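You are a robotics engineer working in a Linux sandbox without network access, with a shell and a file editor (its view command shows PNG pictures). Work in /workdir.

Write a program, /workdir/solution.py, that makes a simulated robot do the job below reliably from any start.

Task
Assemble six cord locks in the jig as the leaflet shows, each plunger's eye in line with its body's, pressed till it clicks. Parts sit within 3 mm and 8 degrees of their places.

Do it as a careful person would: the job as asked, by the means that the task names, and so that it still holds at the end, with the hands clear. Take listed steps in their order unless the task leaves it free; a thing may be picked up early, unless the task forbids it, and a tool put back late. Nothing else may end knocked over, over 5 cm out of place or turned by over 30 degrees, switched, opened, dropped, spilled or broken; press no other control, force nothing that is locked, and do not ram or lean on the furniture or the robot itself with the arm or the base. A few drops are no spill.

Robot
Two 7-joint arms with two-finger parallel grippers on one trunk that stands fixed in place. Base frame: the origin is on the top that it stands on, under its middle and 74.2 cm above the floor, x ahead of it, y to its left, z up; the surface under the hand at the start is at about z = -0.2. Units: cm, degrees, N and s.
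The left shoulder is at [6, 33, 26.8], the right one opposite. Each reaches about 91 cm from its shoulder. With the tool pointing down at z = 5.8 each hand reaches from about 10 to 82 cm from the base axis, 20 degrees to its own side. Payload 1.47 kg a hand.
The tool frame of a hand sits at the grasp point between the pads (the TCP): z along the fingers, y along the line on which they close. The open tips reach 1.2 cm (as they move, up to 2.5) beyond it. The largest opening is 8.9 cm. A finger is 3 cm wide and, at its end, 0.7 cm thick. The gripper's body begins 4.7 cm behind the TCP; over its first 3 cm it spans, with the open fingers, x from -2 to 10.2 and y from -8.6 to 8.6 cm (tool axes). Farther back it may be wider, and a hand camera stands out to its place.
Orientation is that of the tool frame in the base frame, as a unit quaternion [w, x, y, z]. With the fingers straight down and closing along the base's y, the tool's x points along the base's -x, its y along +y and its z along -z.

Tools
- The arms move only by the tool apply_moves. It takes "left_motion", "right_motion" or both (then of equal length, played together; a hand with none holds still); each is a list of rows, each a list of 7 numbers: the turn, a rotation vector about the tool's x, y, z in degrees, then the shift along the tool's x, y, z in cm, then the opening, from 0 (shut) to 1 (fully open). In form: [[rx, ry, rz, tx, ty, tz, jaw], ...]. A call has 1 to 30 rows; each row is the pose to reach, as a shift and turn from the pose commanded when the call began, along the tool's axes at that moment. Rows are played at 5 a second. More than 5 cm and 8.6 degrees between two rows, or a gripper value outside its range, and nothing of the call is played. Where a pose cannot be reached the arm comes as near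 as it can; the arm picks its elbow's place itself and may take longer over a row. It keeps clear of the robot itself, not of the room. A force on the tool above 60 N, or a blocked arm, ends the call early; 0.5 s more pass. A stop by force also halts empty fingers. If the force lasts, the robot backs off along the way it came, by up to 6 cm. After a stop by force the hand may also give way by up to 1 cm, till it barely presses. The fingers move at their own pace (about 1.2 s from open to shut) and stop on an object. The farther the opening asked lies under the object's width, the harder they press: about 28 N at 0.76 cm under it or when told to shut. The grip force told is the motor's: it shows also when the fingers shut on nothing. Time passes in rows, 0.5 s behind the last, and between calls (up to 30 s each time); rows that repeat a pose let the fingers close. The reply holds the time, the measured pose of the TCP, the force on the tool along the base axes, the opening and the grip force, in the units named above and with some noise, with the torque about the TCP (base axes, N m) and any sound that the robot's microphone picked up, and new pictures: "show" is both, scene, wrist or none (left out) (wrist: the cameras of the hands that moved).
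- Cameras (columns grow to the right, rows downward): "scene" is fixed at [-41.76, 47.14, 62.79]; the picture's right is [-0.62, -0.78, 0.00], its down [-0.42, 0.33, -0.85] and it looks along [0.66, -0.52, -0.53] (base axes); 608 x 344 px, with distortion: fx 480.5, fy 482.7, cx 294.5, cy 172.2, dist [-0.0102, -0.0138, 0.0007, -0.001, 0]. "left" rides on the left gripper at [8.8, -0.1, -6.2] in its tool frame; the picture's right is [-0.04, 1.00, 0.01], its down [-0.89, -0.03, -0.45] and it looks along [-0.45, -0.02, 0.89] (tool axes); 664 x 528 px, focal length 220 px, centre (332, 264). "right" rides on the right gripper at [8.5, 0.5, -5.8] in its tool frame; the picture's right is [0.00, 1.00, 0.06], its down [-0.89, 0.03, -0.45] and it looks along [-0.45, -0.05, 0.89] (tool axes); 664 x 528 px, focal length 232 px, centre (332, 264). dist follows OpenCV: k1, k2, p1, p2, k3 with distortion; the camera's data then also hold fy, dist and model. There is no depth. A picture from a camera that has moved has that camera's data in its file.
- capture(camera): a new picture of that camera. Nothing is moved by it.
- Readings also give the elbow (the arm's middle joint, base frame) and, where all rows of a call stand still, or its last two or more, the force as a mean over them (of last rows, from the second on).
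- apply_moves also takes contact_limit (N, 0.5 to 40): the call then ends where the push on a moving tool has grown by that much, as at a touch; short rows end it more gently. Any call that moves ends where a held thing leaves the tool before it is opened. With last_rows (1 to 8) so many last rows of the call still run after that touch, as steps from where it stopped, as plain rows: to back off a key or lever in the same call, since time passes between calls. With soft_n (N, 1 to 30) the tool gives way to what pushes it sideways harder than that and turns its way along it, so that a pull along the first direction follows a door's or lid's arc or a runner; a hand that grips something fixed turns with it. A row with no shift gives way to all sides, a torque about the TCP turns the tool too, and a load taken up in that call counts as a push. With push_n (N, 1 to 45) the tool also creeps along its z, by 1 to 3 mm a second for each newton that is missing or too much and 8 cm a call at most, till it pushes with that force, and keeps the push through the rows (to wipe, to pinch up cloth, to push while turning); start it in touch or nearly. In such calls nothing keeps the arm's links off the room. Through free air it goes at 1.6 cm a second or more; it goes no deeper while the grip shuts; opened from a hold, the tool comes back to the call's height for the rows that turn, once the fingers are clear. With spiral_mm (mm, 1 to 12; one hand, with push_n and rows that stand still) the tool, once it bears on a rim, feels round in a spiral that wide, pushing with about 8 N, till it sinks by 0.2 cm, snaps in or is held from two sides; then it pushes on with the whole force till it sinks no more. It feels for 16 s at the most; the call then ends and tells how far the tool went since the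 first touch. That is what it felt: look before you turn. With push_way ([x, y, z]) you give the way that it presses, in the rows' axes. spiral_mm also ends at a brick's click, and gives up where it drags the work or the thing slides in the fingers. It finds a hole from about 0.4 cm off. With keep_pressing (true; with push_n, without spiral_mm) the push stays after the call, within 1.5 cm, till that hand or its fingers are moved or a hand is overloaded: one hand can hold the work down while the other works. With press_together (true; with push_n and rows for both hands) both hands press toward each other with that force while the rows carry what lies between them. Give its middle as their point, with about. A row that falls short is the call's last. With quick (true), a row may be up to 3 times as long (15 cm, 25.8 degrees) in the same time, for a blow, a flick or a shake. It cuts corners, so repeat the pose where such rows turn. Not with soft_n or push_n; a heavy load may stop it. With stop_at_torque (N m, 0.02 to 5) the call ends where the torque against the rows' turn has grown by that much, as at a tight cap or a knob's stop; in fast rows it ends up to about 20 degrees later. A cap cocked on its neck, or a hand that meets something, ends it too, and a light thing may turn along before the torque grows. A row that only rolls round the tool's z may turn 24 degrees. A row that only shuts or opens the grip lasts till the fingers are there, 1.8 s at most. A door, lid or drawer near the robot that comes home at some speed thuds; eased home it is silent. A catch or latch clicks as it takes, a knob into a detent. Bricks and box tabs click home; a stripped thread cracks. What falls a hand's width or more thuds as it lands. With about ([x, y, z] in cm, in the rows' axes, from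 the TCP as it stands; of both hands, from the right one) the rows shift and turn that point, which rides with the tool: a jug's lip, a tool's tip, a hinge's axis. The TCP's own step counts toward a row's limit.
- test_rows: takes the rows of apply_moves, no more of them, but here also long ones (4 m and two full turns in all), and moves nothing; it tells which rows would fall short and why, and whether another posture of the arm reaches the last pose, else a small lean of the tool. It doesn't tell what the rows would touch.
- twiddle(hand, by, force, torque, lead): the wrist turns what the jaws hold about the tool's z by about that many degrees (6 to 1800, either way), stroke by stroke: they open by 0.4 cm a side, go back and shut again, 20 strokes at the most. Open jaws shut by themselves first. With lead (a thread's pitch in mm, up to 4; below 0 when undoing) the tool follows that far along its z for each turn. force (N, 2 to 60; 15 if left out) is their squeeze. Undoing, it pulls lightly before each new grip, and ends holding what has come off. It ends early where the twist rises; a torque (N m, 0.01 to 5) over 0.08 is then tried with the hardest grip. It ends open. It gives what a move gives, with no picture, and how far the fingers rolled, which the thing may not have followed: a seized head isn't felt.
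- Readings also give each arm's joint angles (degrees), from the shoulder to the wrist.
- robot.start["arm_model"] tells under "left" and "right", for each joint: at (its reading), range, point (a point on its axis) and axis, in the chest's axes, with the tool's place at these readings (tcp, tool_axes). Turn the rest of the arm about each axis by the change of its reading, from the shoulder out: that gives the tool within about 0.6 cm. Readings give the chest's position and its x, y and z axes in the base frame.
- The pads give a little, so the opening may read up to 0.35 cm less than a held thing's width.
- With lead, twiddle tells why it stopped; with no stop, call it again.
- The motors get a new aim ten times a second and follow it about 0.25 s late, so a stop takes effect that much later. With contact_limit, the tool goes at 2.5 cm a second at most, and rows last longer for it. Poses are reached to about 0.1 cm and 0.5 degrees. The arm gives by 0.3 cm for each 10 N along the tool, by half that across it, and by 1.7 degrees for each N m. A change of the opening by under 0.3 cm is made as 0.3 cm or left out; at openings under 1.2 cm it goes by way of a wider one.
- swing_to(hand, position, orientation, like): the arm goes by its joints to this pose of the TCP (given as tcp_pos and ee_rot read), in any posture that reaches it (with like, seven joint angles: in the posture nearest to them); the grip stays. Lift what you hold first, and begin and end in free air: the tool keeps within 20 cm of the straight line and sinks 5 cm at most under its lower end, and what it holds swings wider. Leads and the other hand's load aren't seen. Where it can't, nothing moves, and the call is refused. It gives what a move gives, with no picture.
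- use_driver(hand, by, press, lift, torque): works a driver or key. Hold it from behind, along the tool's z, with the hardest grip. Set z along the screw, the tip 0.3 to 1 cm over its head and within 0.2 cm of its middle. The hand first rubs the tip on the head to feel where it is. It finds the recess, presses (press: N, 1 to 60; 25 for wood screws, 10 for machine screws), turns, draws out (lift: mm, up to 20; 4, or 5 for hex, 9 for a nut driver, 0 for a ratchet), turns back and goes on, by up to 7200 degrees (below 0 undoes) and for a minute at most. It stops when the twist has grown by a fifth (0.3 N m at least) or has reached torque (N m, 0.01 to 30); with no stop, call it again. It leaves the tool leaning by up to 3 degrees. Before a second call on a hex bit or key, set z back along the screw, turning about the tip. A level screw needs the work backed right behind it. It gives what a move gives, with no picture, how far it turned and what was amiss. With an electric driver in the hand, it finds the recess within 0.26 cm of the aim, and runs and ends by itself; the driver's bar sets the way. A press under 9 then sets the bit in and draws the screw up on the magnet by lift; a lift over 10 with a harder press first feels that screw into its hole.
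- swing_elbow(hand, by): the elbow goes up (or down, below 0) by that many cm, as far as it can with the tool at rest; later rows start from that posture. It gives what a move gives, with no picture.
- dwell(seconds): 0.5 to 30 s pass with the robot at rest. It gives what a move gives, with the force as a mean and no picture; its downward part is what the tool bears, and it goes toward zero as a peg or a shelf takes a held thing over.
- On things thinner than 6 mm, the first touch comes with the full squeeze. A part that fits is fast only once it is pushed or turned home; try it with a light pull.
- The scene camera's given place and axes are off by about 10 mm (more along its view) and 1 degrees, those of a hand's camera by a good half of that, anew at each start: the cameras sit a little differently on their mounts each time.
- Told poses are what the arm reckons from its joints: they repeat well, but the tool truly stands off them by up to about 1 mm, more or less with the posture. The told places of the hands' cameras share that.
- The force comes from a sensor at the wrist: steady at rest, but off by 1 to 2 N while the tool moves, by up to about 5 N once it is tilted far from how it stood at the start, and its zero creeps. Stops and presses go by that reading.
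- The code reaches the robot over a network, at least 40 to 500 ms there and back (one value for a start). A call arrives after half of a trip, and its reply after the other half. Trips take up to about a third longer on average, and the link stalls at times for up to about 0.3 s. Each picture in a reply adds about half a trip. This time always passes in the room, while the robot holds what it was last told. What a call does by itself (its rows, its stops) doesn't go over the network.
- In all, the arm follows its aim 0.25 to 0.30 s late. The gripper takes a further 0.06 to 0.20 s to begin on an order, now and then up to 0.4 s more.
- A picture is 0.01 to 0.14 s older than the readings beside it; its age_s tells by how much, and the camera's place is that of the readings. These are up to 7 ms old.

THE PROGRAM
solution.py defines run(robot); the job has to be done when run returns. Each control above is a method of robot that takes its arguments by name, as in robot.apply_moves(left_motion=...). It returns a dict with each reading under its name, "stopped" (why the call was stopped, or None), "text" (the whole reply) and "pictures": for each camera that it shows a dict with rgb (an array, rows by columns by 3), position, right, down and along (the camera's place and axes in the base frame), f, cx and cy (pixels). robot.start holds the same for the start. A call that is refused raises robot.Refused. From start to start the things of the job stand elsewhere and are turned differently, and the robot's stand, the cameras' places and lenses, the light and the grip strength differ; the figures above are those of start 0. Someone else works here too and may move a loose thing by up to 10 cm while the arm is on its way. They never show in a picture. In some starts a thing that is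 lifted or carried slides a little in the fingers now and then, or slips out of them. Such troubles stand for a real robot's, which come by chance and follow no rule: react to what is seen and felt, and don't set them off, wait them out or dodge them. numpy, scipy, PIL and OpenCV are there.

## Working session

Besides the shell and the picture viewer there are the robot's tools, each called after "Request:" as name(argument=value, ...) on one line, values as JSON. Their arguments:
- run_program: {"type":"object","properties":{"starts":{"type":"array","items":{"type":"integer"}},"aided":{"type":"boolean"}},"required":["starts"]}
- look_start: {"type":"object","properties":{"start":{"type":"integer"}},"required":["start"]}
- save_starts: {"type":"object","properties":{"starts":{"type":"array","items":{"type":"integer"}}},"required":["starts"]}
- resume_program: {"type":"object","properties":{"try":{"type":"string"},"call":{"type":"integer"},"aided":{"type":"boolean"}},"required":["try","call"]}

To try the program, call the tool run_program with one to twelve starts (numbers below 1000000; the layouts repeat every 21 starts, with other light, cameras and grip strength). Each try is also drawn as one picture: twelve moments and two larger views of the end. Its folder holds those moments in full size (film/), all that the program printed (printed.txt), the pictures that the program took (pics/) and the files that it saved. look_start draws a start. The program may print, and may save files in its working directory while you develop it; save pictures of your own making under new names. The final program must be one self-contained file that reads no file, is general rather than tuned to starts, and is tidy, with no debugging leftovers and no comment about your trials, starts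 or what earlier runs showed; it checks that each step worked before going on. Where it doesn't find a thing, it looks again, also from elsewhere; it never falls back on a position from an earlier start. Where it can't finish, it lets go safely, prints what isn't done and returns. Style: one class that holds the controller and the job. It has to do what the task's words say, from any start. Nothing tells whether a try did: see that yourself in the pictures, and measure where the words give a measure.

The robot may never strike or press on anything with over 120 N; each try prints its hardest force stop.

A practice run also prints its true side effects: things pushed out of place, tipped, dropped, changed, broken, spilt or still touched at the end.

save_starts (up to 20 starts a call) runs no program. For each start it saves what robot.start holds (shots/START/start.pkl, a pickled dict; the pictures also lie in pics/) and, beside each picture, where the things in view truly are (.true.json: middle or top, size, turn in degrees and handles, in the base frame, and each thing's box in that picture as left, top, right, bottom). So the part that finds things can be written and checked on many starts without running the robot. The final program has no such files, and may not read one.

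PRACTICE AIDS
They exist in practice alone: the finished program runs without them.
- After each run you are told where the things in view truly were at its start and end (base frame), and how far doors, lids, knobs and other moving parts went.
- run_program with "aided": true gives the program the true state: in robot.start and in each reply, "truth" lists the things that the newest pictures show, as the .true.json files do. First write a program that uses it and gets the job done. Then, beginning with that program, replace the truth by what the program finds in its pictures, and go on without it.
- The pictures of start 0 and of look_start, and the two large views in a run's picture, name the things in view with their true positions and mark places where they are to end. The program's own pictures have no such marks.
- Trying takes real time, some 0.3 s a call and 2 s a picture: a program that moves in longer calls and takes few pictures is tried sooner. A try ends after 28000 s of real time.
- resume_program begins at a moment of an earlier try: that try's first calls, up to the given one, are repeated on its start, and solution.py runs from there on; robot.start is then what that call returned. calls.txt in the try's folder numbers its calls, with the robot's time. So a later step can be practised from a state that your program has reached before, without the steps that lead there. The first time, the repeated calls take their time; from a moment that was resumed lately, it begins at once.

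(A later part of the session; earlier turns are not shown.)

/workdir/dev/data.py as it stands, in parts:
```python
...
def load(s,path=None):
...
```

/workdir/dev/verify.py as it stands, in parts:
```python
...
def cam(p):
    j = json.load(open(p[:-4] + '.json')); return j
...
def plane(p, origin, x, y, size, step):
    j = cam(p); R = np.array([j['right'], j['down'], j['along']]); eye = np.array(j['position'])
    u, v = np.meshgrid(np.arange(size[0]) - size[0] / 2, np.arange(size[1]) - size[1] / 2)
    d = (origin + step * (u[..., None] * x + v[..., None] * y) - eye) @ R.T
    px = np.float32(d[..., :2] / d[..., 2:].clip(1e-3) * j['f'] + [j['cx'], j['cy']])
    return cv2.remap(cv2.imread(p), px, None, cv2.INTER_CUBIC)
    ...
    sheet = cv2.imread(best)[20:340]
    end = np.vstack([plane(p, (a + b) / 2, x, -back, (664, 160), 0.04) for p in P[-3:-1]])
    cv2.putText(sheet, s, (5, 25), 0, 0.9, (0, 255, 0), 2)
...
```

View /workdir/pics/v48a.png

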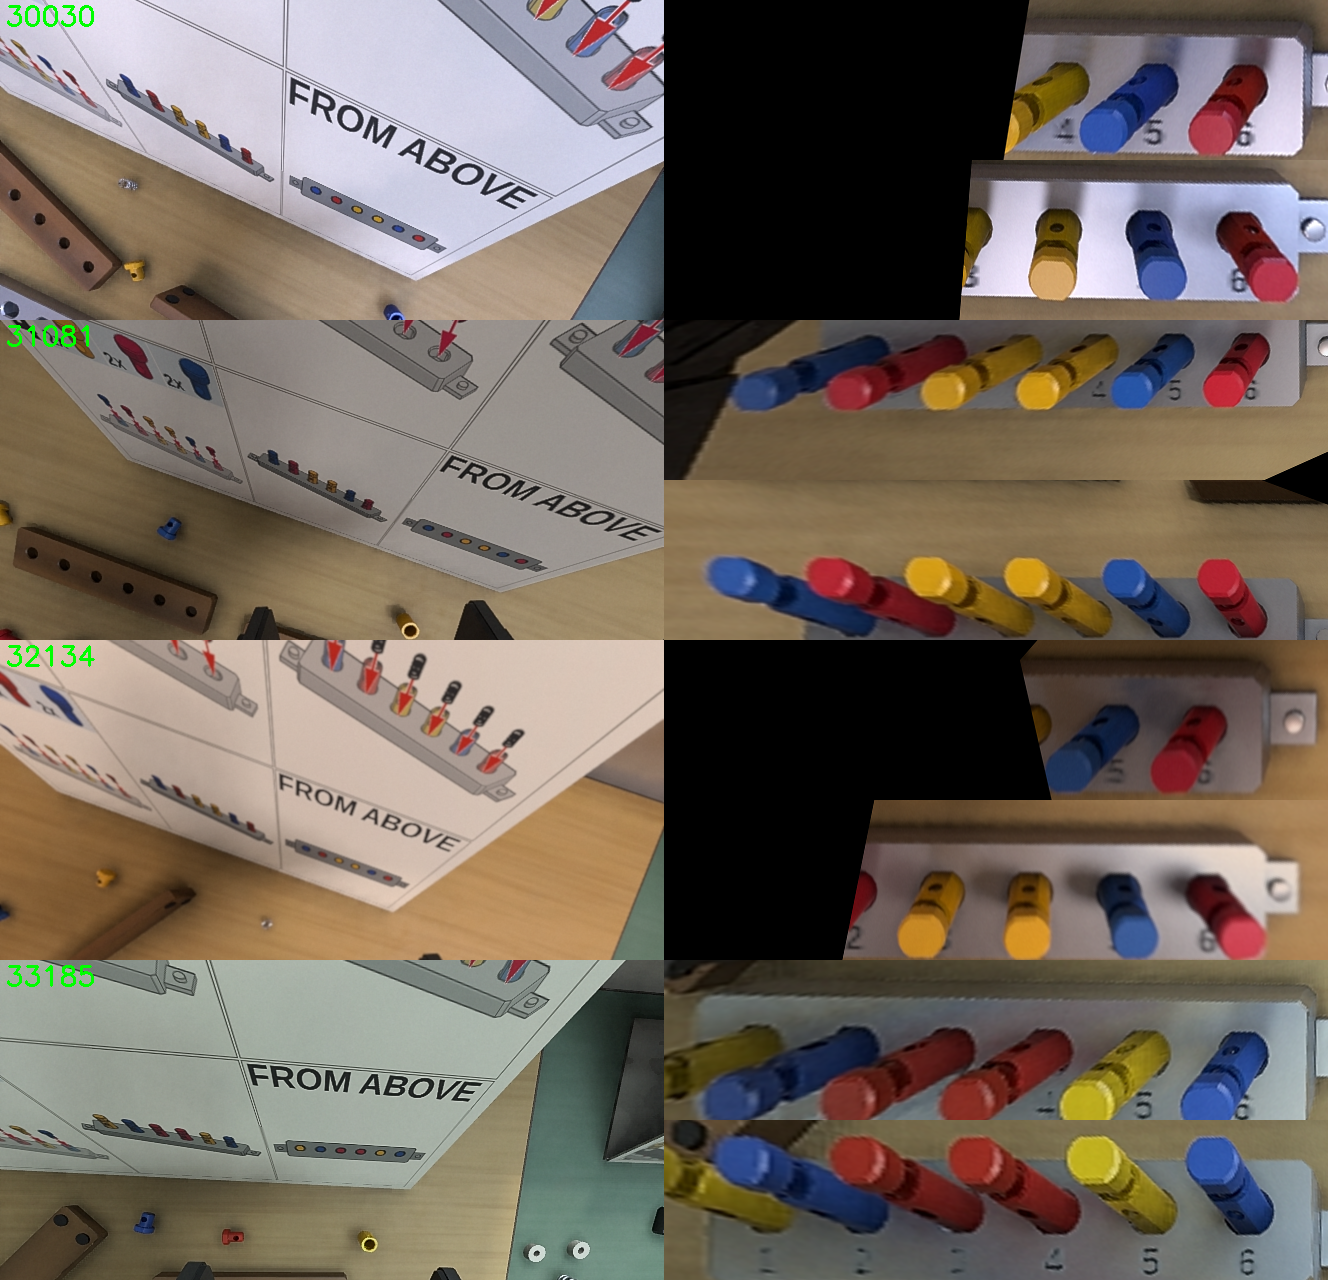

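```bash
cd /workdir && python3 - <<'EOF'
s=open('dev/verify.py').read()
s=s.replace("    end = np.vstack([plane(p, (a + b) / 2, x, -back, (664, 160), 0.04) for p in P[-3:-1]])",
"""    def shows(p, q):
        j = cam(p); d = np.array([j['right'], j['down'], j['along']]) @ (q - j['position'])
        u, v = d[:2] / max(d[2], 1e-3) * j['f']
        return d[2] > 3 and abs(u) < 300 and -235 < v < 20 and np.linalg.norm(d) < 24
    first = next(p for p in P[::-1] if shows(p, a) and shows(p, (a + b) / 2))
    end = np.vstack([plane(p, (a + b) / 2, x, -back, (664, 160), 0.045) for p in (first, P[-2])])""")
open('dev/verify.py','w').write(s)
EOF
python3 dev/verify.py 048 pics/v48a.png 30030,23.5,21.3,25.1,2.7 32134,28.4,-18.3,31.1,-35.9
python3 dev/verify.py 048 pics/v48b.png 34237,25.6,8.7,27.3,-9.4 35289,21.3,18.8,25.1,-1.4 36342,25.1,7.4,21.2,-11.2 37395,36.3,-24.9,46.6,-39.3
python3 dev/verify.py 048 pics/v48c.png 38446,24.5,15.4,22.8,-3.2 39497,28.7,2.9,23.6,-16.1 40550,26.3,17.7,25.2,0.2 41583,26.9,15.8,27.8,-2.7
```

```text
(no output)
```

View /workdir/pics/v48a.png

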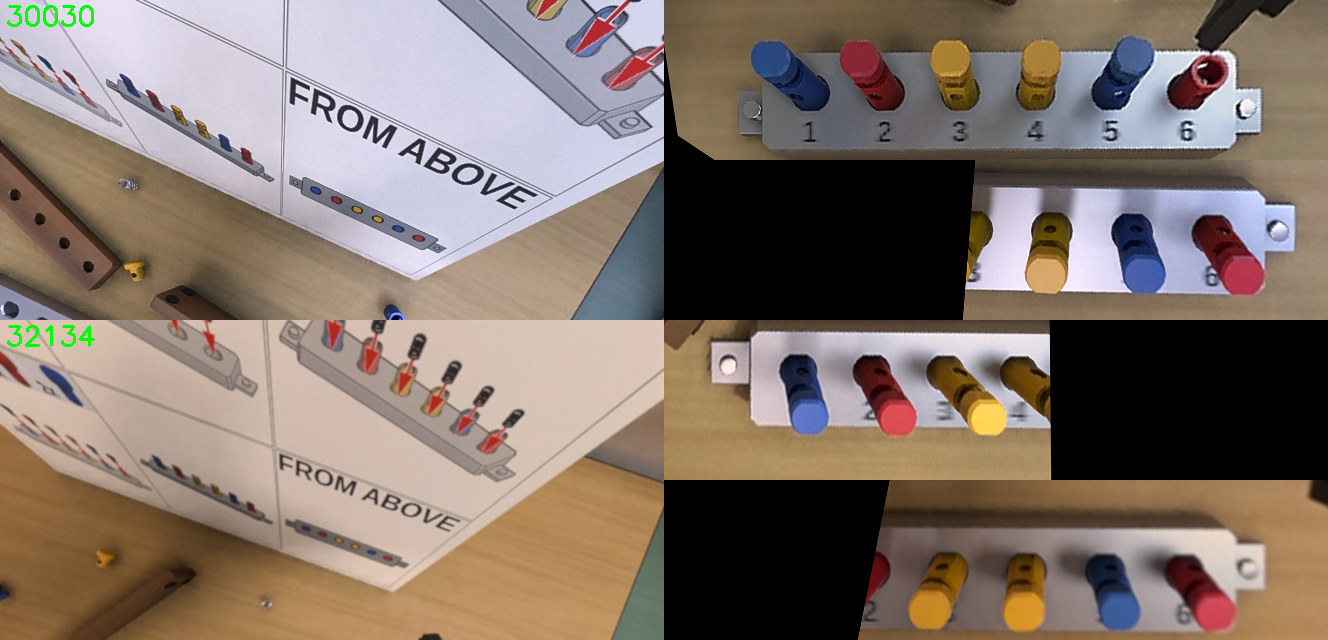

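View /workdir/pics/v48b.png

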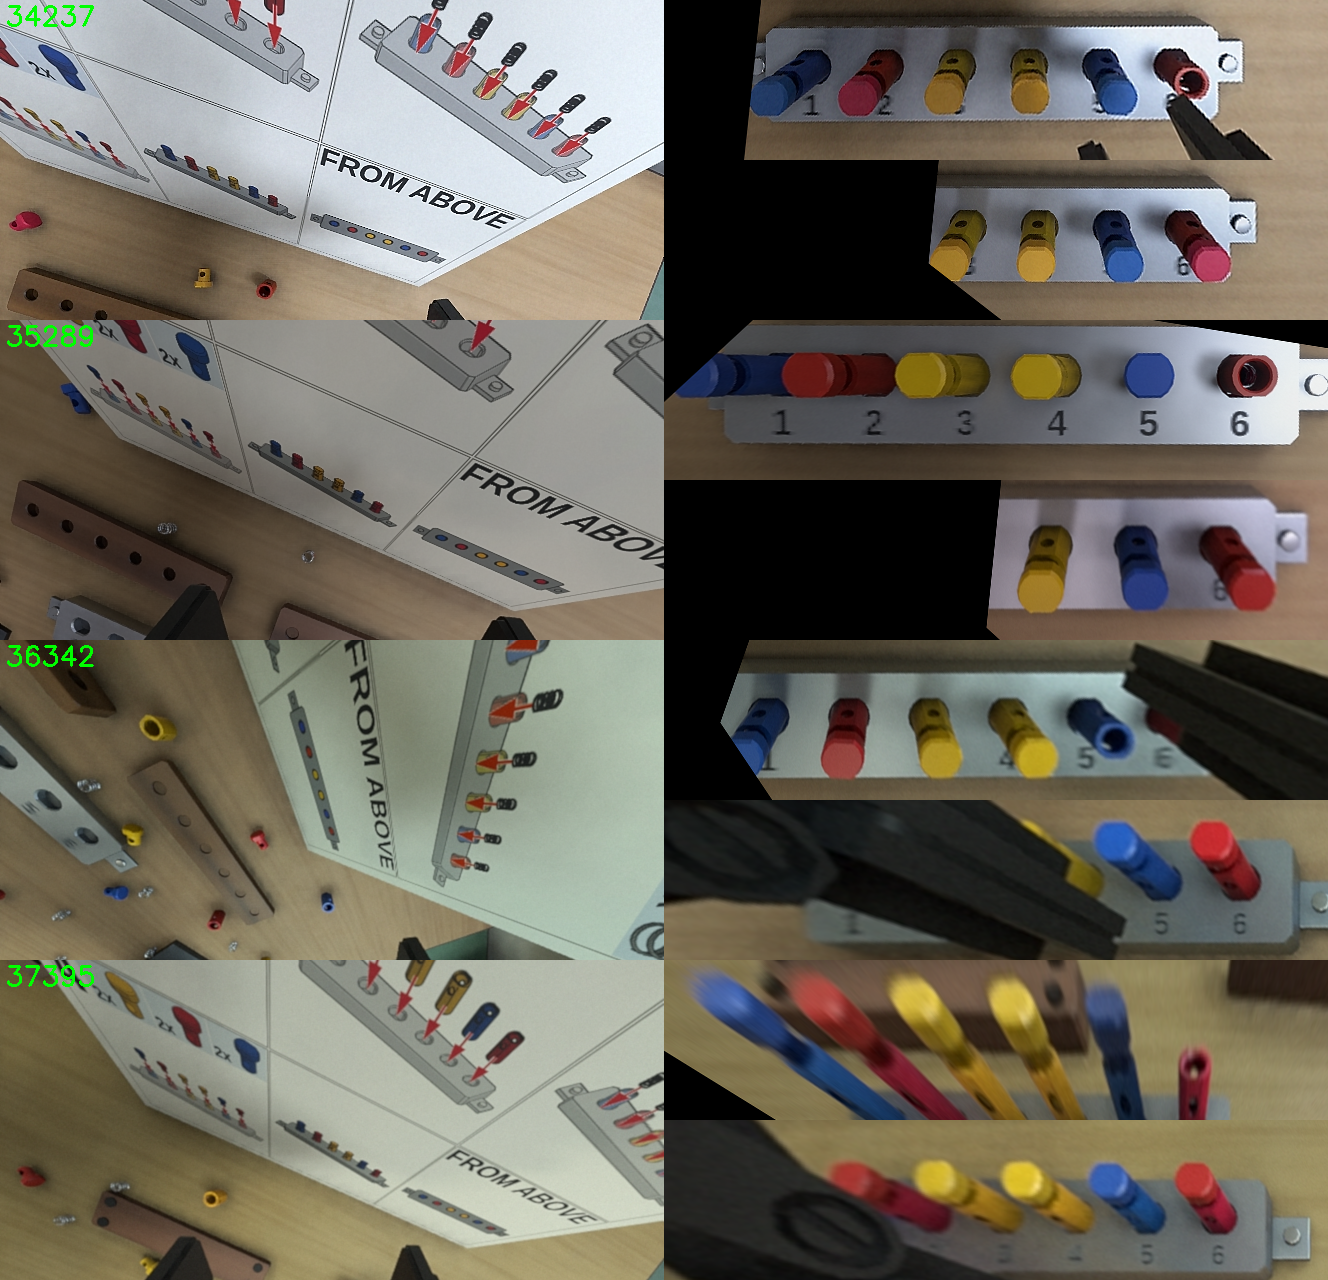

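View /workdir/pics/v48c.png

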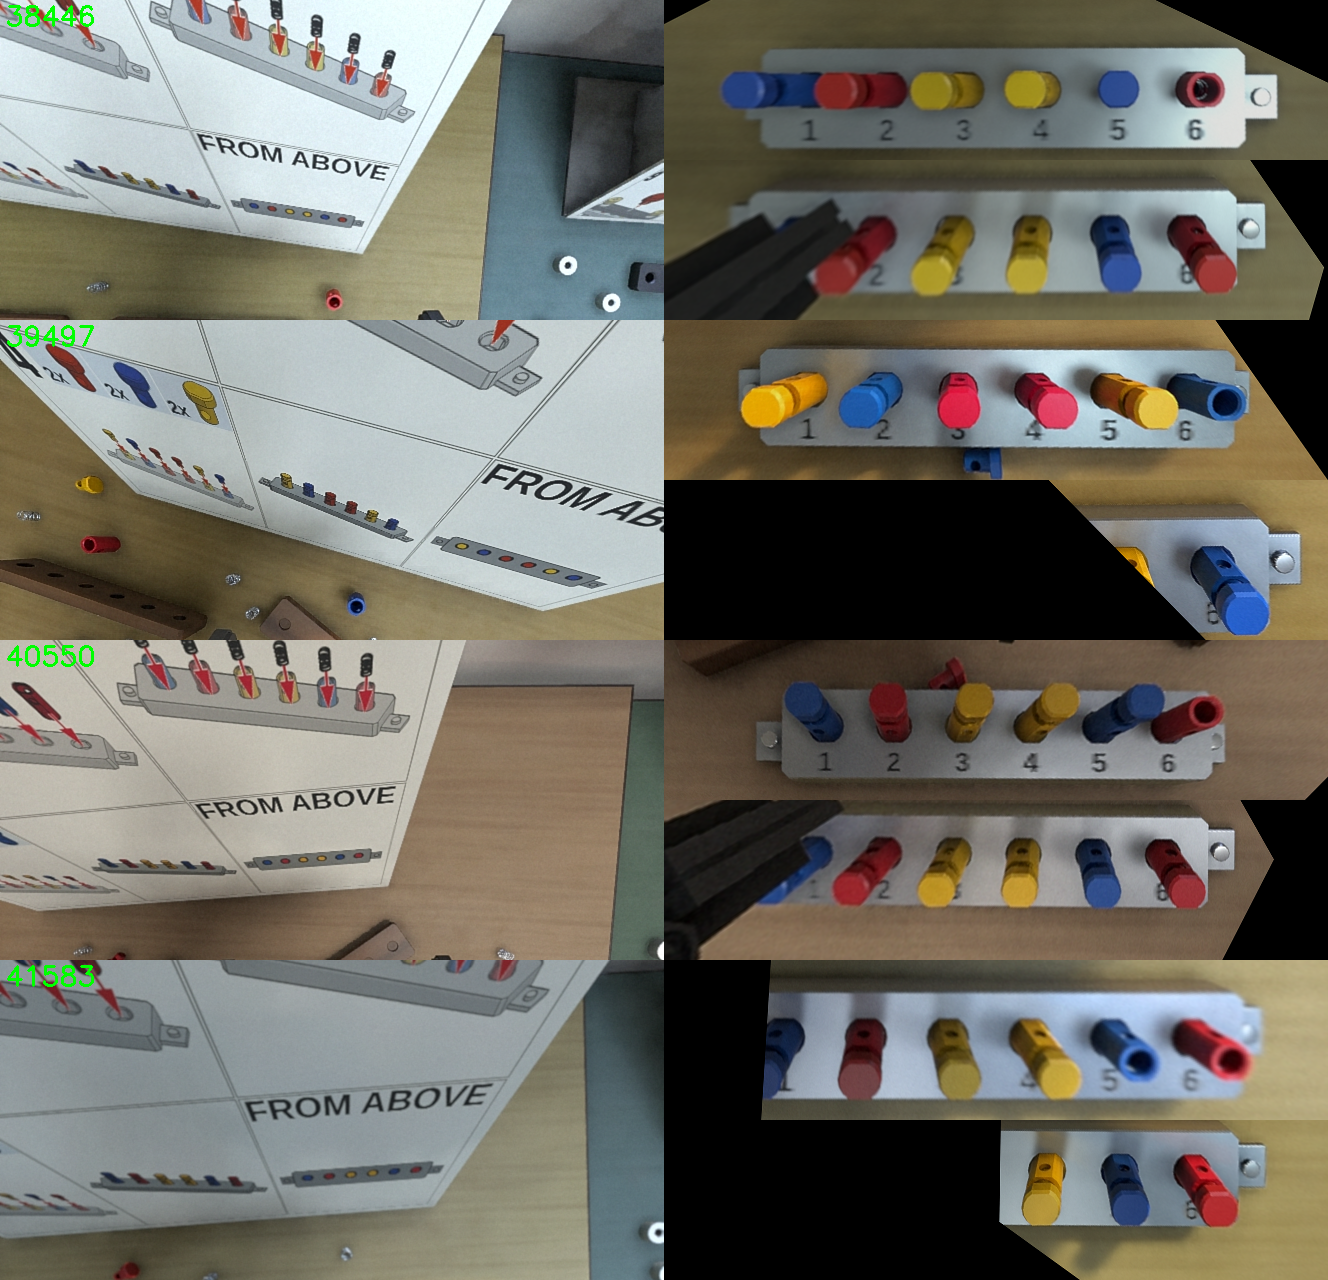

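Request:
run_program(starts=[42632,43686,44738,45790,46841,47893,48944,49998,51049])

```text
start 42632: the program ran to its end; ended at 1375 s after 703 calls; force stops 0; side effects: none; picture: runs/049_start42632/film.png
truly, at the start (base frame, cm): cord lock body middle [49.7, -27.7, 0.5], turned 19.0 degrees; small spring middle [31.8, -27.5, -0.1], turned -163.0 degrees; cord lock body middle [21.2, -34.0, 0.5], turned -141.0 degrees; small spring middle [30.1, 23.3, -0.1], turned 115.0 degrees; cord lock body middle [9.4, -8.3, 0.5], turned -12.0 degrees; small spring middle [41.2, -38.0, -0.1], turned -84.0 degrees; cord lock body middle [15.3, -3.5, 0.5], turned -167.0 degrees; small spring middle [46.4, -36.8, -0.1], turned 36.0 degrees; cord lock body middle [36.9, -29.1, 0.5], turned -73.0 degrees; cord lock body middle [10.9, -13.1, 0.5], turned -164.0 degrees; loose plunger middle [45.7, -0.3, -0.1], turned 77.0 degrees; loose plunger middle [22.5, -8.2, -0.1], turned 166.0 degrees; loose plunger middle [34.0, 23.5, -0.1], turned -141.0 degrees; loose plunger middle [27.8, 16.1, -0.1], turned 89.0 degrees; loose plunger middle [37.2, -15.7, -0.1], turned -178.0 degrees; loose plunger middle [28.8, -24.0, -0.1], turned 166.0 degrees
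truly, at the end (base frame, cm): cord lock body middle [30.8, -5.0, 1.1], turned 98.0 degrees; cord lock body middle [31.3, -8.6, 1.1], turned 98.0 degrees; cord lock body middle [30.3, -1.3, 1.1], turned -82.0 degrees; cord lock body middle [29.8, 2.4, 1.1], turned -82.0 degrees; cord lock body middle [28.7, 9.7, 1.1], turned 98.0 degrees; cord lock body middle [29.2, 6.1, 1.1], turned 98.0 degrees; loose plunger middle [30.8, -5.0, 2.3], turned 98.0 degrees; loose plunger middle [29.2, 6.1, 2.3], turned -83.0 degrees; loose plunger middle [29.8, 2.4, 2.3], turned -82.0 degrees; loose plunger middle [30.3, -1.3, 2.3], turned 100.0 degrees; loose plunger middle [28.7, 9.7, 2.3], turned 96.0 degrees; loose plunger middle [31.3, -8.6, 2.3], turned -84.0 degrees
Done: the blue cord lock in nest 1.
Done: the red cord lock in nest 2.
Done: the yellow cord lock in nest 3.
Done: the yellow cord lock in nest 4.
Done: the blue cord lock in nest 5.
Done: the red cord lock in nest 6.

start 43686: the program ran to its end; ended at 1592 s after 694 calls; force stops 0; side effects: none; picture: runs/049_start43686/film.png
truly, at the start (base frame, cm): cord lock body middle [36.4, -12.9, 0.5], turned 140.0 degrees; small spring middle [26.0, -7.1, -0.2], turned 56.0 degrees; cord lock body middle [6.4, -15.6, 0.5], turned -157.0 degrees; small spring middle [17.9, -29.9, -0.2], turned -96.0 degrees; cord lock body middle [36.2, -4.6, 0.5], turned 118.0 degrees; small spring middle [30.8, -22.8, -0.2], turned 92.0 degrees; cord lock body middle [12.2, 8.4, 0.5], turned 111.0 degrees; small spring middle [23.8, 3.8, -0.2], turned -86.0 degrees; cord lock body middle [29.2, -25.6, 0.5], turned 160.0 degrees; small spring middle [30.3, 10.2, -0.2], turned 41.0 degrees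; cord lock body middle [32.1, -28.3, 0.5], turned -10.0 degrees; small spring middle [12.5, 3.4, -0.2], turned 4.0 degrees; loose plunger middle [27.2, 35.7, -0.1], turned -46.0 degrees; loose plunger middle [36.4, 5.2, -0.1], turned -150.0 degrees; loose plunger middle [31.4, 25.2, -0.1], turned -120.0 degrees; loose plunger middle [18.4, 22.8, -0.1], turned -131.0 degrees
truly, at the end (base frame, cm): cord lock body middle [16.1, 16.6, 1.1], turned 102.0 degrees; cord lock body middle [17.0, 12.7, 1.1], turned -78.0 degrees; cord lock body middle [18.6, 5.0, 1.1], turned -78.0 degrees; cord lock body middle [17.8, 8.9, 1.1], turned 102.0 degrees; cord lock body middle [19.5, 1.2, 1.1], turned 103.0 degrees; cord lock body middle [20.3, -2.6, 1.1], turned -78.0 degrees; loose plunger middle [19.5, 1.2, 2.5], turned -78.0 degrees; loose plunger middle [20.3, -2.6, 2.5], turned -78.0 degrees; loose plunger middle [18.6, 5.0, 2.5], turned -77.0 degrees; loose plunger middle [17.8, 8.9, 2.5], turned 103.0 degrees; loose plunger middle [16.1, 16.6, 2.5], turned -78.0 degrees; loose plunger middle [17.0, 12.7, 2.5], turned -78.0 degrees
Done: the blue cord lock in nest 1.
Done: the red cord lock in nest 2.
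Done: the yellow cord lock in nest 3.
Done: the yellow cord lock in nest 4.
Done: the blue cord lock in nest 5.
Done: the red cord lock in nest 6.

start 44738: the program ran to its end; ended at 1427 s after 688 calls; force stops 0; side effects: none; picture: runs/049_start44738/film.png
truly, at the start (base frame, cm): cord lock body middle [25.0, -22.5, 1.0], turned -94.0 degrees; small spring middle [31.8, 7.7, 0.3], turned 129.0 degrees; cord lock body middle [46.0, 4.5, 1.0], turned 116.0 degrees; small spring middle [27.2, -33.3, 0.3], turned 99.0 degrees; cord lock body middle [41.7, -9.3, 1.0], turned -50.0 degrees; small spring middle [30.0, -21.8, 0.3], turned 36.0 degrees; cord lock body middle [27.9, -24.8, 1.0], turned -131.0 degrees; small spring middle [41.0, 1.4, 0.3], turned -107.0 degrees; cord lock body middle [7.8, -20.6, 1.0], turned -173.0 degrees; small spring middle [36.8, -29.7, 0.3], turned 135.0 degrees; cord lock body middle [21.9, 3.7, 1.0], turned -115.0 degrees; small spring middle [17.9, -24.4, 0.3], turned -16.0 degrees; loose plunger middle [17.5, 1.7, 0.4], turned -102.0 degrees; loose plunger middle [14.6, -3.1, 0.4], turned -175.0 degrees; loose plunger middle [18.2, 9.9, 0.4], turned -26.0 degrees; loose plunger middle [45.0, 16.1, 0.4], turned -27.0 degrees
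truly, at the end (base frame, cm): cord lock body middle [28.3, 15.1, 1.7], turned -95.0 degrees; cord lock body middle [28.0, 11.1, 1.7], turned 86.0 degrees; cord lock body middle [27.7, 7.0, 1.7], turned -94.0 degrees; cord lock body middle [27.4, 3.0, 1.7], turned -95.0 degrees; cord lock body middle [27.0, -1.1, 1.7], turned 85.0 degrees; cord lock body middle [26.7, -5.2, 1.7], turned 86.0 degrees; loose plunger middle [28.3, 15.1, 3.0], turned 86.0 degrees; loose plunger middle [28.0, 11.1, 3.0], turned 87.0 degrees; loose plunger middle [27.7, 7.0, 3.0], turned -95.0 degrees; loose plunger middle [27.4, 3.0, 3.0], turned -95.0 degrees; loose plunger middle [27.0, -1.1, 3.0], turned -94.0 degrees; loose plunger middle [26.7, -5.2, 3.0], turned -98.0 degrees
Done: the yellow cord lock in nest 1.
Done: the blue cord lock in nest 2.
Done: the red cord lock in nest 3.
Done: the red cord lock in nest 4.
Done: the yellow cord lock in nest 5.
Done: the blue cord lock in nest 6.

start 45790: the program ran to its end; ended at 1700 s after 729 calls; force stops 0; side effects: none; picture: runs/049_start45790/film.png
truly, at the start (base frame, cm): cord lock body middle [24.6, -17.5, 0.9], turned -92.0 degrees; small spring middle [21.7, -13.4, 0.2], turned 121.0 degrees; cord lock body middle [23.0, -25.6, 0.9], turned 70.0 degrees; small spring middle [33.5, -19.3, 0.2], turned 80.0 degrees; cord lock body middle [15.6, 15.9, 0.9], turned 71.0 degrees; small spring middle [41.1, -1.2, 0.2], turned 166.0 degrees; cord lock body middle [9.9, -15.0, 0.9], turned 158.0 degrees; small spring middle [29.2, 2.4, 0.2], turned 0.0 degrees; cord lock body middle [20.2, -9.6, 0.9], turned 89.0 degrees; small spring middle [16.0, 0.1, 0.2], turned -136.0 degrees; cord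 lock body middle [8.0, -11.4, 0.9], turned 98.0 degrees; small spring middle [17.7, -6.0, 0.2], turned -56.0 degrees; loose plunger middle [31.0, -10.9, 0.2], turned -96.0 degrees; loose plunger middle [19.3, 30.4, 0.2], turned -53.0 degrees; loose plunger middle [12.7, 4.1, 0.2], turned 107.0 degrees; loose plunger middle [30.0, 12.5, 0.2], turned -48.0 degrees
truly, at the end (base frame, cm): cord lock body middle [25.0, 4.2, 1.5], turned 92.0 degrees; cord lock body middle [25.1, 0.3, 1.5], turned -88.0 degrees; cord lock body middle [24.8, 12.2, 1.5], turned 92.0 degrees; cord lock body middle [24.9, 8.2, 1.5], turned 92.0 degrees; cord lock body middle [24.5, 20.0, 1.5], turned 92.0 degrees; cord lock body middle [24.6, 16.1, 1.5], turned 92.0 degrees; loose plunger middle [24.5, 20.0, 2.8], turned -88.0 degrees; loose plunger middle [24.6, 16.1, 2.8], turned -89.0 degrees; loose plunger middle [24.9, 8.2, 2.8], turned -88.0 degrees; loose plunger middle [24.8, 12.2, 2.8], turned -89.0 degrees; loose plunger middle [25.0, 4.2, 2.8], turned -89.0 degrees; loose plunger middle [25.1, 0.3, 2.8], turned -88.0 degrees
Mishap: the body is not where it was
Done: the blue cord lock in nest 1.
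Done: the red cord lock in nest 2.
Done: the yellow cord lock in nest 3.
Done: the yellow cord lock in nest 4.
Done: the blue cord lock in nest 5.
Done: the red cord lock in nest 6.

start 46841: the program ran to its end; ended at 1743 s after 727 calls; force stops 0; side effects: none; picture: runs/049_start46841/film.png
truly, at the start (base frame, cm): cord lock body middle [41.1, -30.2, 0.6], turned -131.0 degrees; cord lock body middle [40.8, -14.8, 0.6], turned 167.0 degrees; small spring middle [41.9, 22.2, -0.1], turned -20.0 degrees; cord lock body middle [24.2, -20.8, 0.6], turned -80.0 degrees; small spring middle [32.0, -34.8, -0.1], turned 139.0 degrees; cord lock body middle [15.9, -29.4, 0.6], turned 39.0 degrees; cord lock body middle [32.2, -6.5, 0.6], turned 71.0 degrees; small spring middle [47.1, -35.1, -0.1], turned 175.0 degrees; small spring middle [42.2, -5.7, -0.1], turned -4.0 degrees; loose plunger middle [24.1, -25.6, 0.0], turned 78.0 degrees; loose plunger middle [31.1, 21.0, 0.0], turned -178.0 degrees; loose plunger middle [45.8, 6.0, 0.0], turned 121.0 degrees; loose plunger middle [19.8, -17.3, 0.0], turned -53.0 degrees; loose plunger middle [48.7, 21.0, 0.0], turned -29.0 degrees; leaflet middle [58.8, -6.8, 12.3], turned -96.0 degrees; plunger rack middle [38.8, 4.3, 0.0], turned -101.0 degrees
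truly, at the end (base frame, cm): cord lock body middle [26.8, -7.2, 1.2], turned 79.0 degrees; cord lock body middle [29.0, 3.7, 1.2], turned 79.0 degrees; cord lock body middle [28.2, 0.1, 1.2], turned -100.0 degrees; cord lock body middle [27.6, -3.6, 1.2], turned -101.0 degrees; cord lock body middle [29.7, 7.4, 1.2], turned 79.0 degrees; cord lock body middle [26.2, -10.8, 1.2], turned 79.0 degrees; loose plunger middle [29.7, 7.4, 2.4], turned 80.0 degrees; loose plunger middle [29.0, 3.7, 2.4], turned -101.0 degrees; loose plunger middle [28.2, 0.1, 2.4], turned -101.0 degrees; loose plunger middle [27.6, -3.6, 2.4], turned -100.0 degrees; loose plunger middle [26.8, -7.2, 2.4], turned -101.0 degrees; loose plunger middle [26.2, -10.8, 2.4], turned -102.0 degrees
Done: the blue cord lock in nest 1.
Done: the red cord lock in nest 2.
Done: the yellow cord lock in nest 3.
Done: the yellow cord lock in nest 4.
Done: the blue cord lock in nest 5.
Done: the red cord lock in nest 6.

start 47893: the program ran to its end; ended at 1911 s after 883 calls; force stops 0; side effects: none; picture: runs/049_start47893/film.png
truly, at the start (base frame, cm): cord lock body middle [8.2, -11.4, 1.2], turned 149.0 degrees; small spring middle [30.8, 2.7, 0.5], turned -55.0 degrees; cord lock body middle [27.2, 6.4, 1.2], turned -90.0 degrees; small spring middle [28.9, 1.5, 0.3], turned -93.0 degrees; cord lock body middle [24.9, -12.9, 1.2], turned -7.0 degrees; small spring middle [36.2, -23.6, 0.5], turned 82.0 degrees; cord lock body middle [38.7, -8.7, 1.2], turned 28.0 degrees; small spring middle [19.4, 5.4, 0.5], turned -73.0 degrees; cord lock body middle [17.7, -20.2, 1.2], turned -38.0 degrees; small spring middle [20.5, -4.5, 0.5], turned 145.0 degrees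; cord lock body middle [23.0, -27.1, 1.2], turned 12.0 degrees; loose plunger middle [38.9, -19.5, 0.5], turned 99.0 degrees; loose plunger middle [14.3, 17.1, 0.5], turned 122.0 degrees; loose plunger middle [14.1, 11.4, 0.5], turned -36.0 degrees; loose plunger middle [39.6, 16.7, 0.5], turned 30.0 degrees; loose plunger middle [39.6, 3.0, 0.5], turned 98.0 degrees
truly, at the end (base frame, cm): cord lock body middle [23.6, 20.2, 1.8], turned 89.0 degrees; cord lock body middle [23.4, 0.2, 1.8], turned -90.0 degrees; cord lock body middle [23.5, 12.2, 1.8], turned -90.0 degrees; cord lock body middle [23.5, 8.2, 1.8], turned 89.0 degrees; cord lock body middle [23.5, 4.2, 1.8], turned -90.0 degrees; cord lock body middle [23.6, 16.2, 1.8], turned -90.0 degrees; loose plunger middle [23.5, 4.2, 3.2], turned -89.0 degrees; loose plunger middle [23.4, 0.2, 3.2], turned -90.0 degrees; loose plunger middle [23.5, 12.2, 3.2], turned 90.0 degrees; loose plunger middle [23.5, 8.2, 3.2], turned -90.0 degrees; loose plunger middle [23.6, 20.2, 3.2], turned -92.0 degrees; loose plunger middle [23.6, 16.2, 3.2], turned 90.0 degrees
Mishap: the part slipped out of the fingers
Mishap: the part slipped out of the fingers
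Done: the yellow cord lock in nest 1.
Done: the blue cord lock in nest 2.
Done: the red cord lock in nest 3.
Done: the red cord lock in nest 4.
Done: the yellow cord lock in nest 5.
Done: the blue cord lock in nest 6.

start 48944: the program ran to its end; ended at 2200 s after 1053 calls; force stops 0; side effects: none; picture: runs/049_start48944/film.png
truly, at the start (base frame, cm): cord lock body middle [38.1, -38.8, 1.2], turned -1.0 degrees; small spring middle [43.7, -43.2, 0.6], turned -177.0 degrees; cord lock body middle [48.1, -18.1, 1.2], turned 129.0 degrees; small spring middle [27.1, -21.8, 0.6], turned 74.0 degrees; cord lock body middle [29.0, -50.3, 1.2], turned 104.0 degrees; small spring middle [51.1, -24.2, 0.6], turned -92.0 degrees; cord lock body middle [22.9, -20.4, 1.2], turned 127.0 degrees; small spring middle [45.8, -9.0, 0.6], turned -25.0 degrees; cord lock body middle [34.2, -38.7, 1.2], turned 2.0 degrees; small spring middle [43.3, -46.8, 0.6], turned 141.0 degrees; cord lock body middle [41.2, -54.3, 1.2], turned -31.0 degrees; small spring middle [22.8, -34.7, 0.6], turned 0.0 degrees; loose plunger middle [27.9, -24.9, 0.6], turned -36.0 degrees; loose plunger middle [29.3, 0.1, 0.6], turned -22.0 degrees; loose plunger middle [47.4, 2.9, 0.6], turned -51.0 degrees; loose plunger middle [42.3, -2.8, 0.6], turned 140.0 degrees
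truly, at the end (base frame, cm): cord lock body middle [34.2, -24.1, 1.8], turned -75.0 degrees; cord lock body middle [31.4, -13.0, 1.8], turned 105.0 degrees; cord lock body middle [33.3, -20.4, 1.8], turned 104.0 degrees; cord lock body middle [32.3, -16.7, 1.8], turned -75.0 degrees; cord lock body middle [30.4, -9.4, 1.8], turned 105.0 degrees; cord lock body middle [35.2, -27.8, 1.8], turned -76.0 degrees; loose plunger middle [30.4, -9.4, 3.1], turned 104.0 degrees; loose plunger middle [31.4, -13.0, 3.1], turned 106.0 degrees; loose plunger middle [32.3, -16.7, 3.1], turned 103.0 degrees; loose plunger middle [33.3, -20.4, 3.1], turned -76.0 degrees; loose plunger middle [34.2, -24.1, 3.1], turned -73.0 degrees; loose plunger middle [35.2, -27.8, 3.1], turned -77.0 degrees
Mishap: the body is not seen in nest 3
Mishap: the body would not go in
Mishap: the body would not go in
Mishap: the part slipped out of the fingers
Mishap: the body is not where it was
Mishap: the part slipped out of the fingers
Done: the blue cord lock in nest 1.
Done: the red cord lock in nest 2.
Done: the yellow cord lock in nest 3.
Done: the yellow cord lock in nest 4.
Done: the blue cord lock in nest 5.
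Done: the red cord lock in nest 6.

start 49998: the program ran to its end; ended at 1632 s after 698 calls; force stops 0; side effects: none; picture: runs/049_start49998/film.png
truly, at the start (base frame, cm): cord lock body middle [18.8, 2.6, 0.8], turned -180.0 degrees; small spring middle [30.2, 1.0, 0.2], turned -55.0 degrees; cord lock body middle [38.5, -25.0, 0.8], turned 85.0 degrees; small spring middle [29.5, -17.0, 0.2], turned 27.0 degrees; cord lock body middle [40.9, -13.3, 0.8], turned -85.0 degrees; small spring middle [16.6, -2.7, 0.2], turned 82.0 degrees; cord lock body middle [35.1, -0.8, 0.8], turned -35.0 degrees; cord lock body middle [19.1, -24.7, 0.8], turned 160.0 degrees; small spring middle [22.4, -9.4, 0.2], turned 144.0 degrees; cord lock body middle [18.7, -35.1, 0.8], turned -168.0 degrees; small spring middle [36.1, -30.8, 0.2], turned 162.0 degrees; loose plunger middle [31.2, 6.1, 0.2], turned -154.0 degrees; loose plunger middle [16.1, -15.0, 0.2], turned 97.0 degrees; loose plunger middle [42.6, 4.0, 0.2], turned 32.0 degrees; loose plunger middle [14.9, 9.2, 0.2], turned 60.0 degrees; loose plunger middle [43.2, -9.8, 0.2], turned -32.0 degrees
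truly, at the end (base frame, cm): cord lock body middle [25.6, 13.2, 1.4], turned 89.0 degrees; cord lock body middle [25.6, 9.5, 1.4], turned -91.0 degrees; cord lock body middle [25.5, 2.3, 1.4], turned -90.0 degrees; cord lock body middle [25.6, 5.9, 1.4], turned -91.0 degrees; cord lock body middle [25.5, -1.3, 1.4], turned 89.0 degrees; cord lock body middle [25.4, -5.0, 1.4], turned 89.0 degrees; loose plunger middle [25.5, -1.3, 2.6], turned -91.0 degrees; loose plunger middle [25.6, 9.5, 2.6], turned 89.0 degrees; loose plunger middle [25.5, 2.3, 2.6], turned -91.0 degrees; loose plunger middle [25.6, 5.9, 2.6], turned -92.0 degrees; loose plunger middle [25.6, 13.2, 2.6], turned -91.0 degrees; loose plunger middle [25.4, -5.0, 2.6], turned -92.0 degrees
Mishap: the body is not where it was
Done: the blue cord lock in nest 1.
Done: the red cord lock in nest 2.
Done: the yellow cord lock in nest 3.
Done: the yellow cord lock in nest 4.
Done: the blue cord lock in nest 5.
Done: the red cord lock in nest 6.

start 51049: the program ran to its end; ended at 1511 s after 743 calls; force stops 0; side effects: none; picture: runs/049_start51049/film.png
truly, at the start (base frame, cm): cord lock body middle [26.9, -11.7, 1.1], turned 99.0 degrees; small spring middle [30.7, 29.6, 0.5], turned -56.0 degrees; cord lock body middle [31.9, 17.5, 1.1], turned 10.0 degrees; small spring middle [19.9, 1.6, 0.5], turned -62.0 degrees; cord lock body middle [18.2, 9.3, 1.1], turned 45.0 degrees; small spring middle [30.5, -9.1, 0.5], turned -20.0 degrees; cord lock body middle [12.5, -3.0, 1.1], turned -153.0 degrees; small spring middle [35.9, 7.3, 0.5], turned 70.0 degrees; cord lock body middle [36.1, -31.9, 1.1], turned 96.0 degrees; small spring middle [39.6, -22.4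, 0.5], turned -141.0 degrees; cord lock body middle [25.1, 5.5, 1.1], turned 108.0 degrees; small spring middle [45.6, 1.4, 0.5], turned -28.0 degrees; loose plunger middle [37.2, -26.4, 0.5], turned -62.0 degrees; loose plunger middle [34.3, -12.6, 0.5], turned -169.0 degrees; loose plunger middle [33.9, -0.1, 0.5], turned 28.0 degrees; loose plunger middle [45.4, 24.4, 0.5], turned -65.0 degrees
truly, at the end (base frame, cm): cord lock body middle [27.4, 19.0, 1.8], turned -80.0 degrees; cord lock body middle [28.0, 14.9, 1.8], turned -82.0 degrees; cord lock body middle [28.5, 10.9, 1.8], turned -82.0 degrees; small spring middle [29.6, 2.9, 1.4], turned 110.0 degrees; cord lock body middle [29.0, 6.9, 1.8], turned -84.0 degrees; small spring middle [30.1, -1.2, 1.4], turned 142.0 degrees; cord lock body middle [29.6, 2.8, 1.8], turned -82.0 degrees; small spring middle [29.1, 6.9, 1.4], turned 40.0 degrees; cord lock body middle [30.1, -1.2, 1.8], turned -82.0 degrees; loose plunger middle [27.4, 19.0, 3.2], turned 100.0 degrees; loose plunger middle [30.1, -1.2, 3.2], turned 98.0 degrees; loose plunger middle [29.0, 6.9, 3.2], turned 97.0 degrees; loose plunger middle [28.5, 10.9, 3.2], turned -82.0 degrees; loose plunger middle [29.6, 2.8, 3.2], turned 97.0 degrees
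Mishap: the spring is not where it was
Done: the blue cord lock in nest 1.
Done: the red cord lock in nest 2.
Done: the yellow cord lock in nest 3.
Done: the yellow cord lock in nest 4.
Done: the blue cord lock in nest 5.
Done: the red cord lock in nest 6.
```

```bash
cd /workdir && python3 dev/verify.py 049 pics/v49a.png 42632,28.7,9.7,31.3,-8.6 43686,16.1,16.6,20.3,-2.6 44738,28.3,15.1,26.7,-5.2 45790,24.5,20.0,25.1,0.3
python3 dev/verify.py 049 pics/v49b.png 46841,29.7,7.4,26.2,-10.8 47893,23.6,20.2,23.4,0.2 48944,30.4,-9.4,35.2,-27.8 49998,25.6,13.2,25.4,-5.0 51049,27.4,19.0,30.1,-1.2
cat > dev/story.py <<'EOF'
import sys, glob, json, cv2, numpy as np
d, out = sys.argv[1:3]; q = np.array(list(map(float, sys.argv[3].split(',')))); lo, hi = map(int, sys.argv[4].split(','))
span = float(sys.argv[5]) if len(sys.argv) > 5 else 5
P = sorted(glob.glob(d + '/pics/*.png'), key=lambda p: int(p.split('/')[-1].split('_')[0])); tiles = []
for p in P:
    n = int(p.split('/')[-1].split('_')[0])
    if not lo <= n <= hi or 'scene' in p: continue
    j = json.load(open(p[:-4] + '.json')); v = np.array([j['right'], j['down'], j['along']]) @ (q - j['position'])
    if v[2] < 3 or np.linalg.norm(v) > 30: continue
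    u = v[:2] / v[2] * j['f'] + [j['cx'], j['cy']]
    if not (10 < u[0] < 654 and 10 < u[1] < 518): continue
    r = int(span * j['f'] / v[2])
    t = cv2.resize(cv2.getRectSubPix(cv2.imread(p), (2 * r, 2 * r), tuple(map(float, u))), (200, 200), interpolation=cv2.INTER_CUBIC)
    cv2.putText(t, p.split('/')[-1][:-4], (3, 14), 0, 0.5, (0, 255, 0), 1); tiles.append(t)
print(len(tiles)); tiles = tiles[:42]
tiles += [tiles[0] * 0] * (-len(tiles) % 7)
cv2.imwrite(out, np.vstack([np.hstack(tiles[i:i + 7]) for i in range(0, len(tiles), 7)]))
EOF
python3 dev/story.py runs/049_start48944 pics/story.png 32.3,-16.7,2.5 140,330
```

```text
29
```

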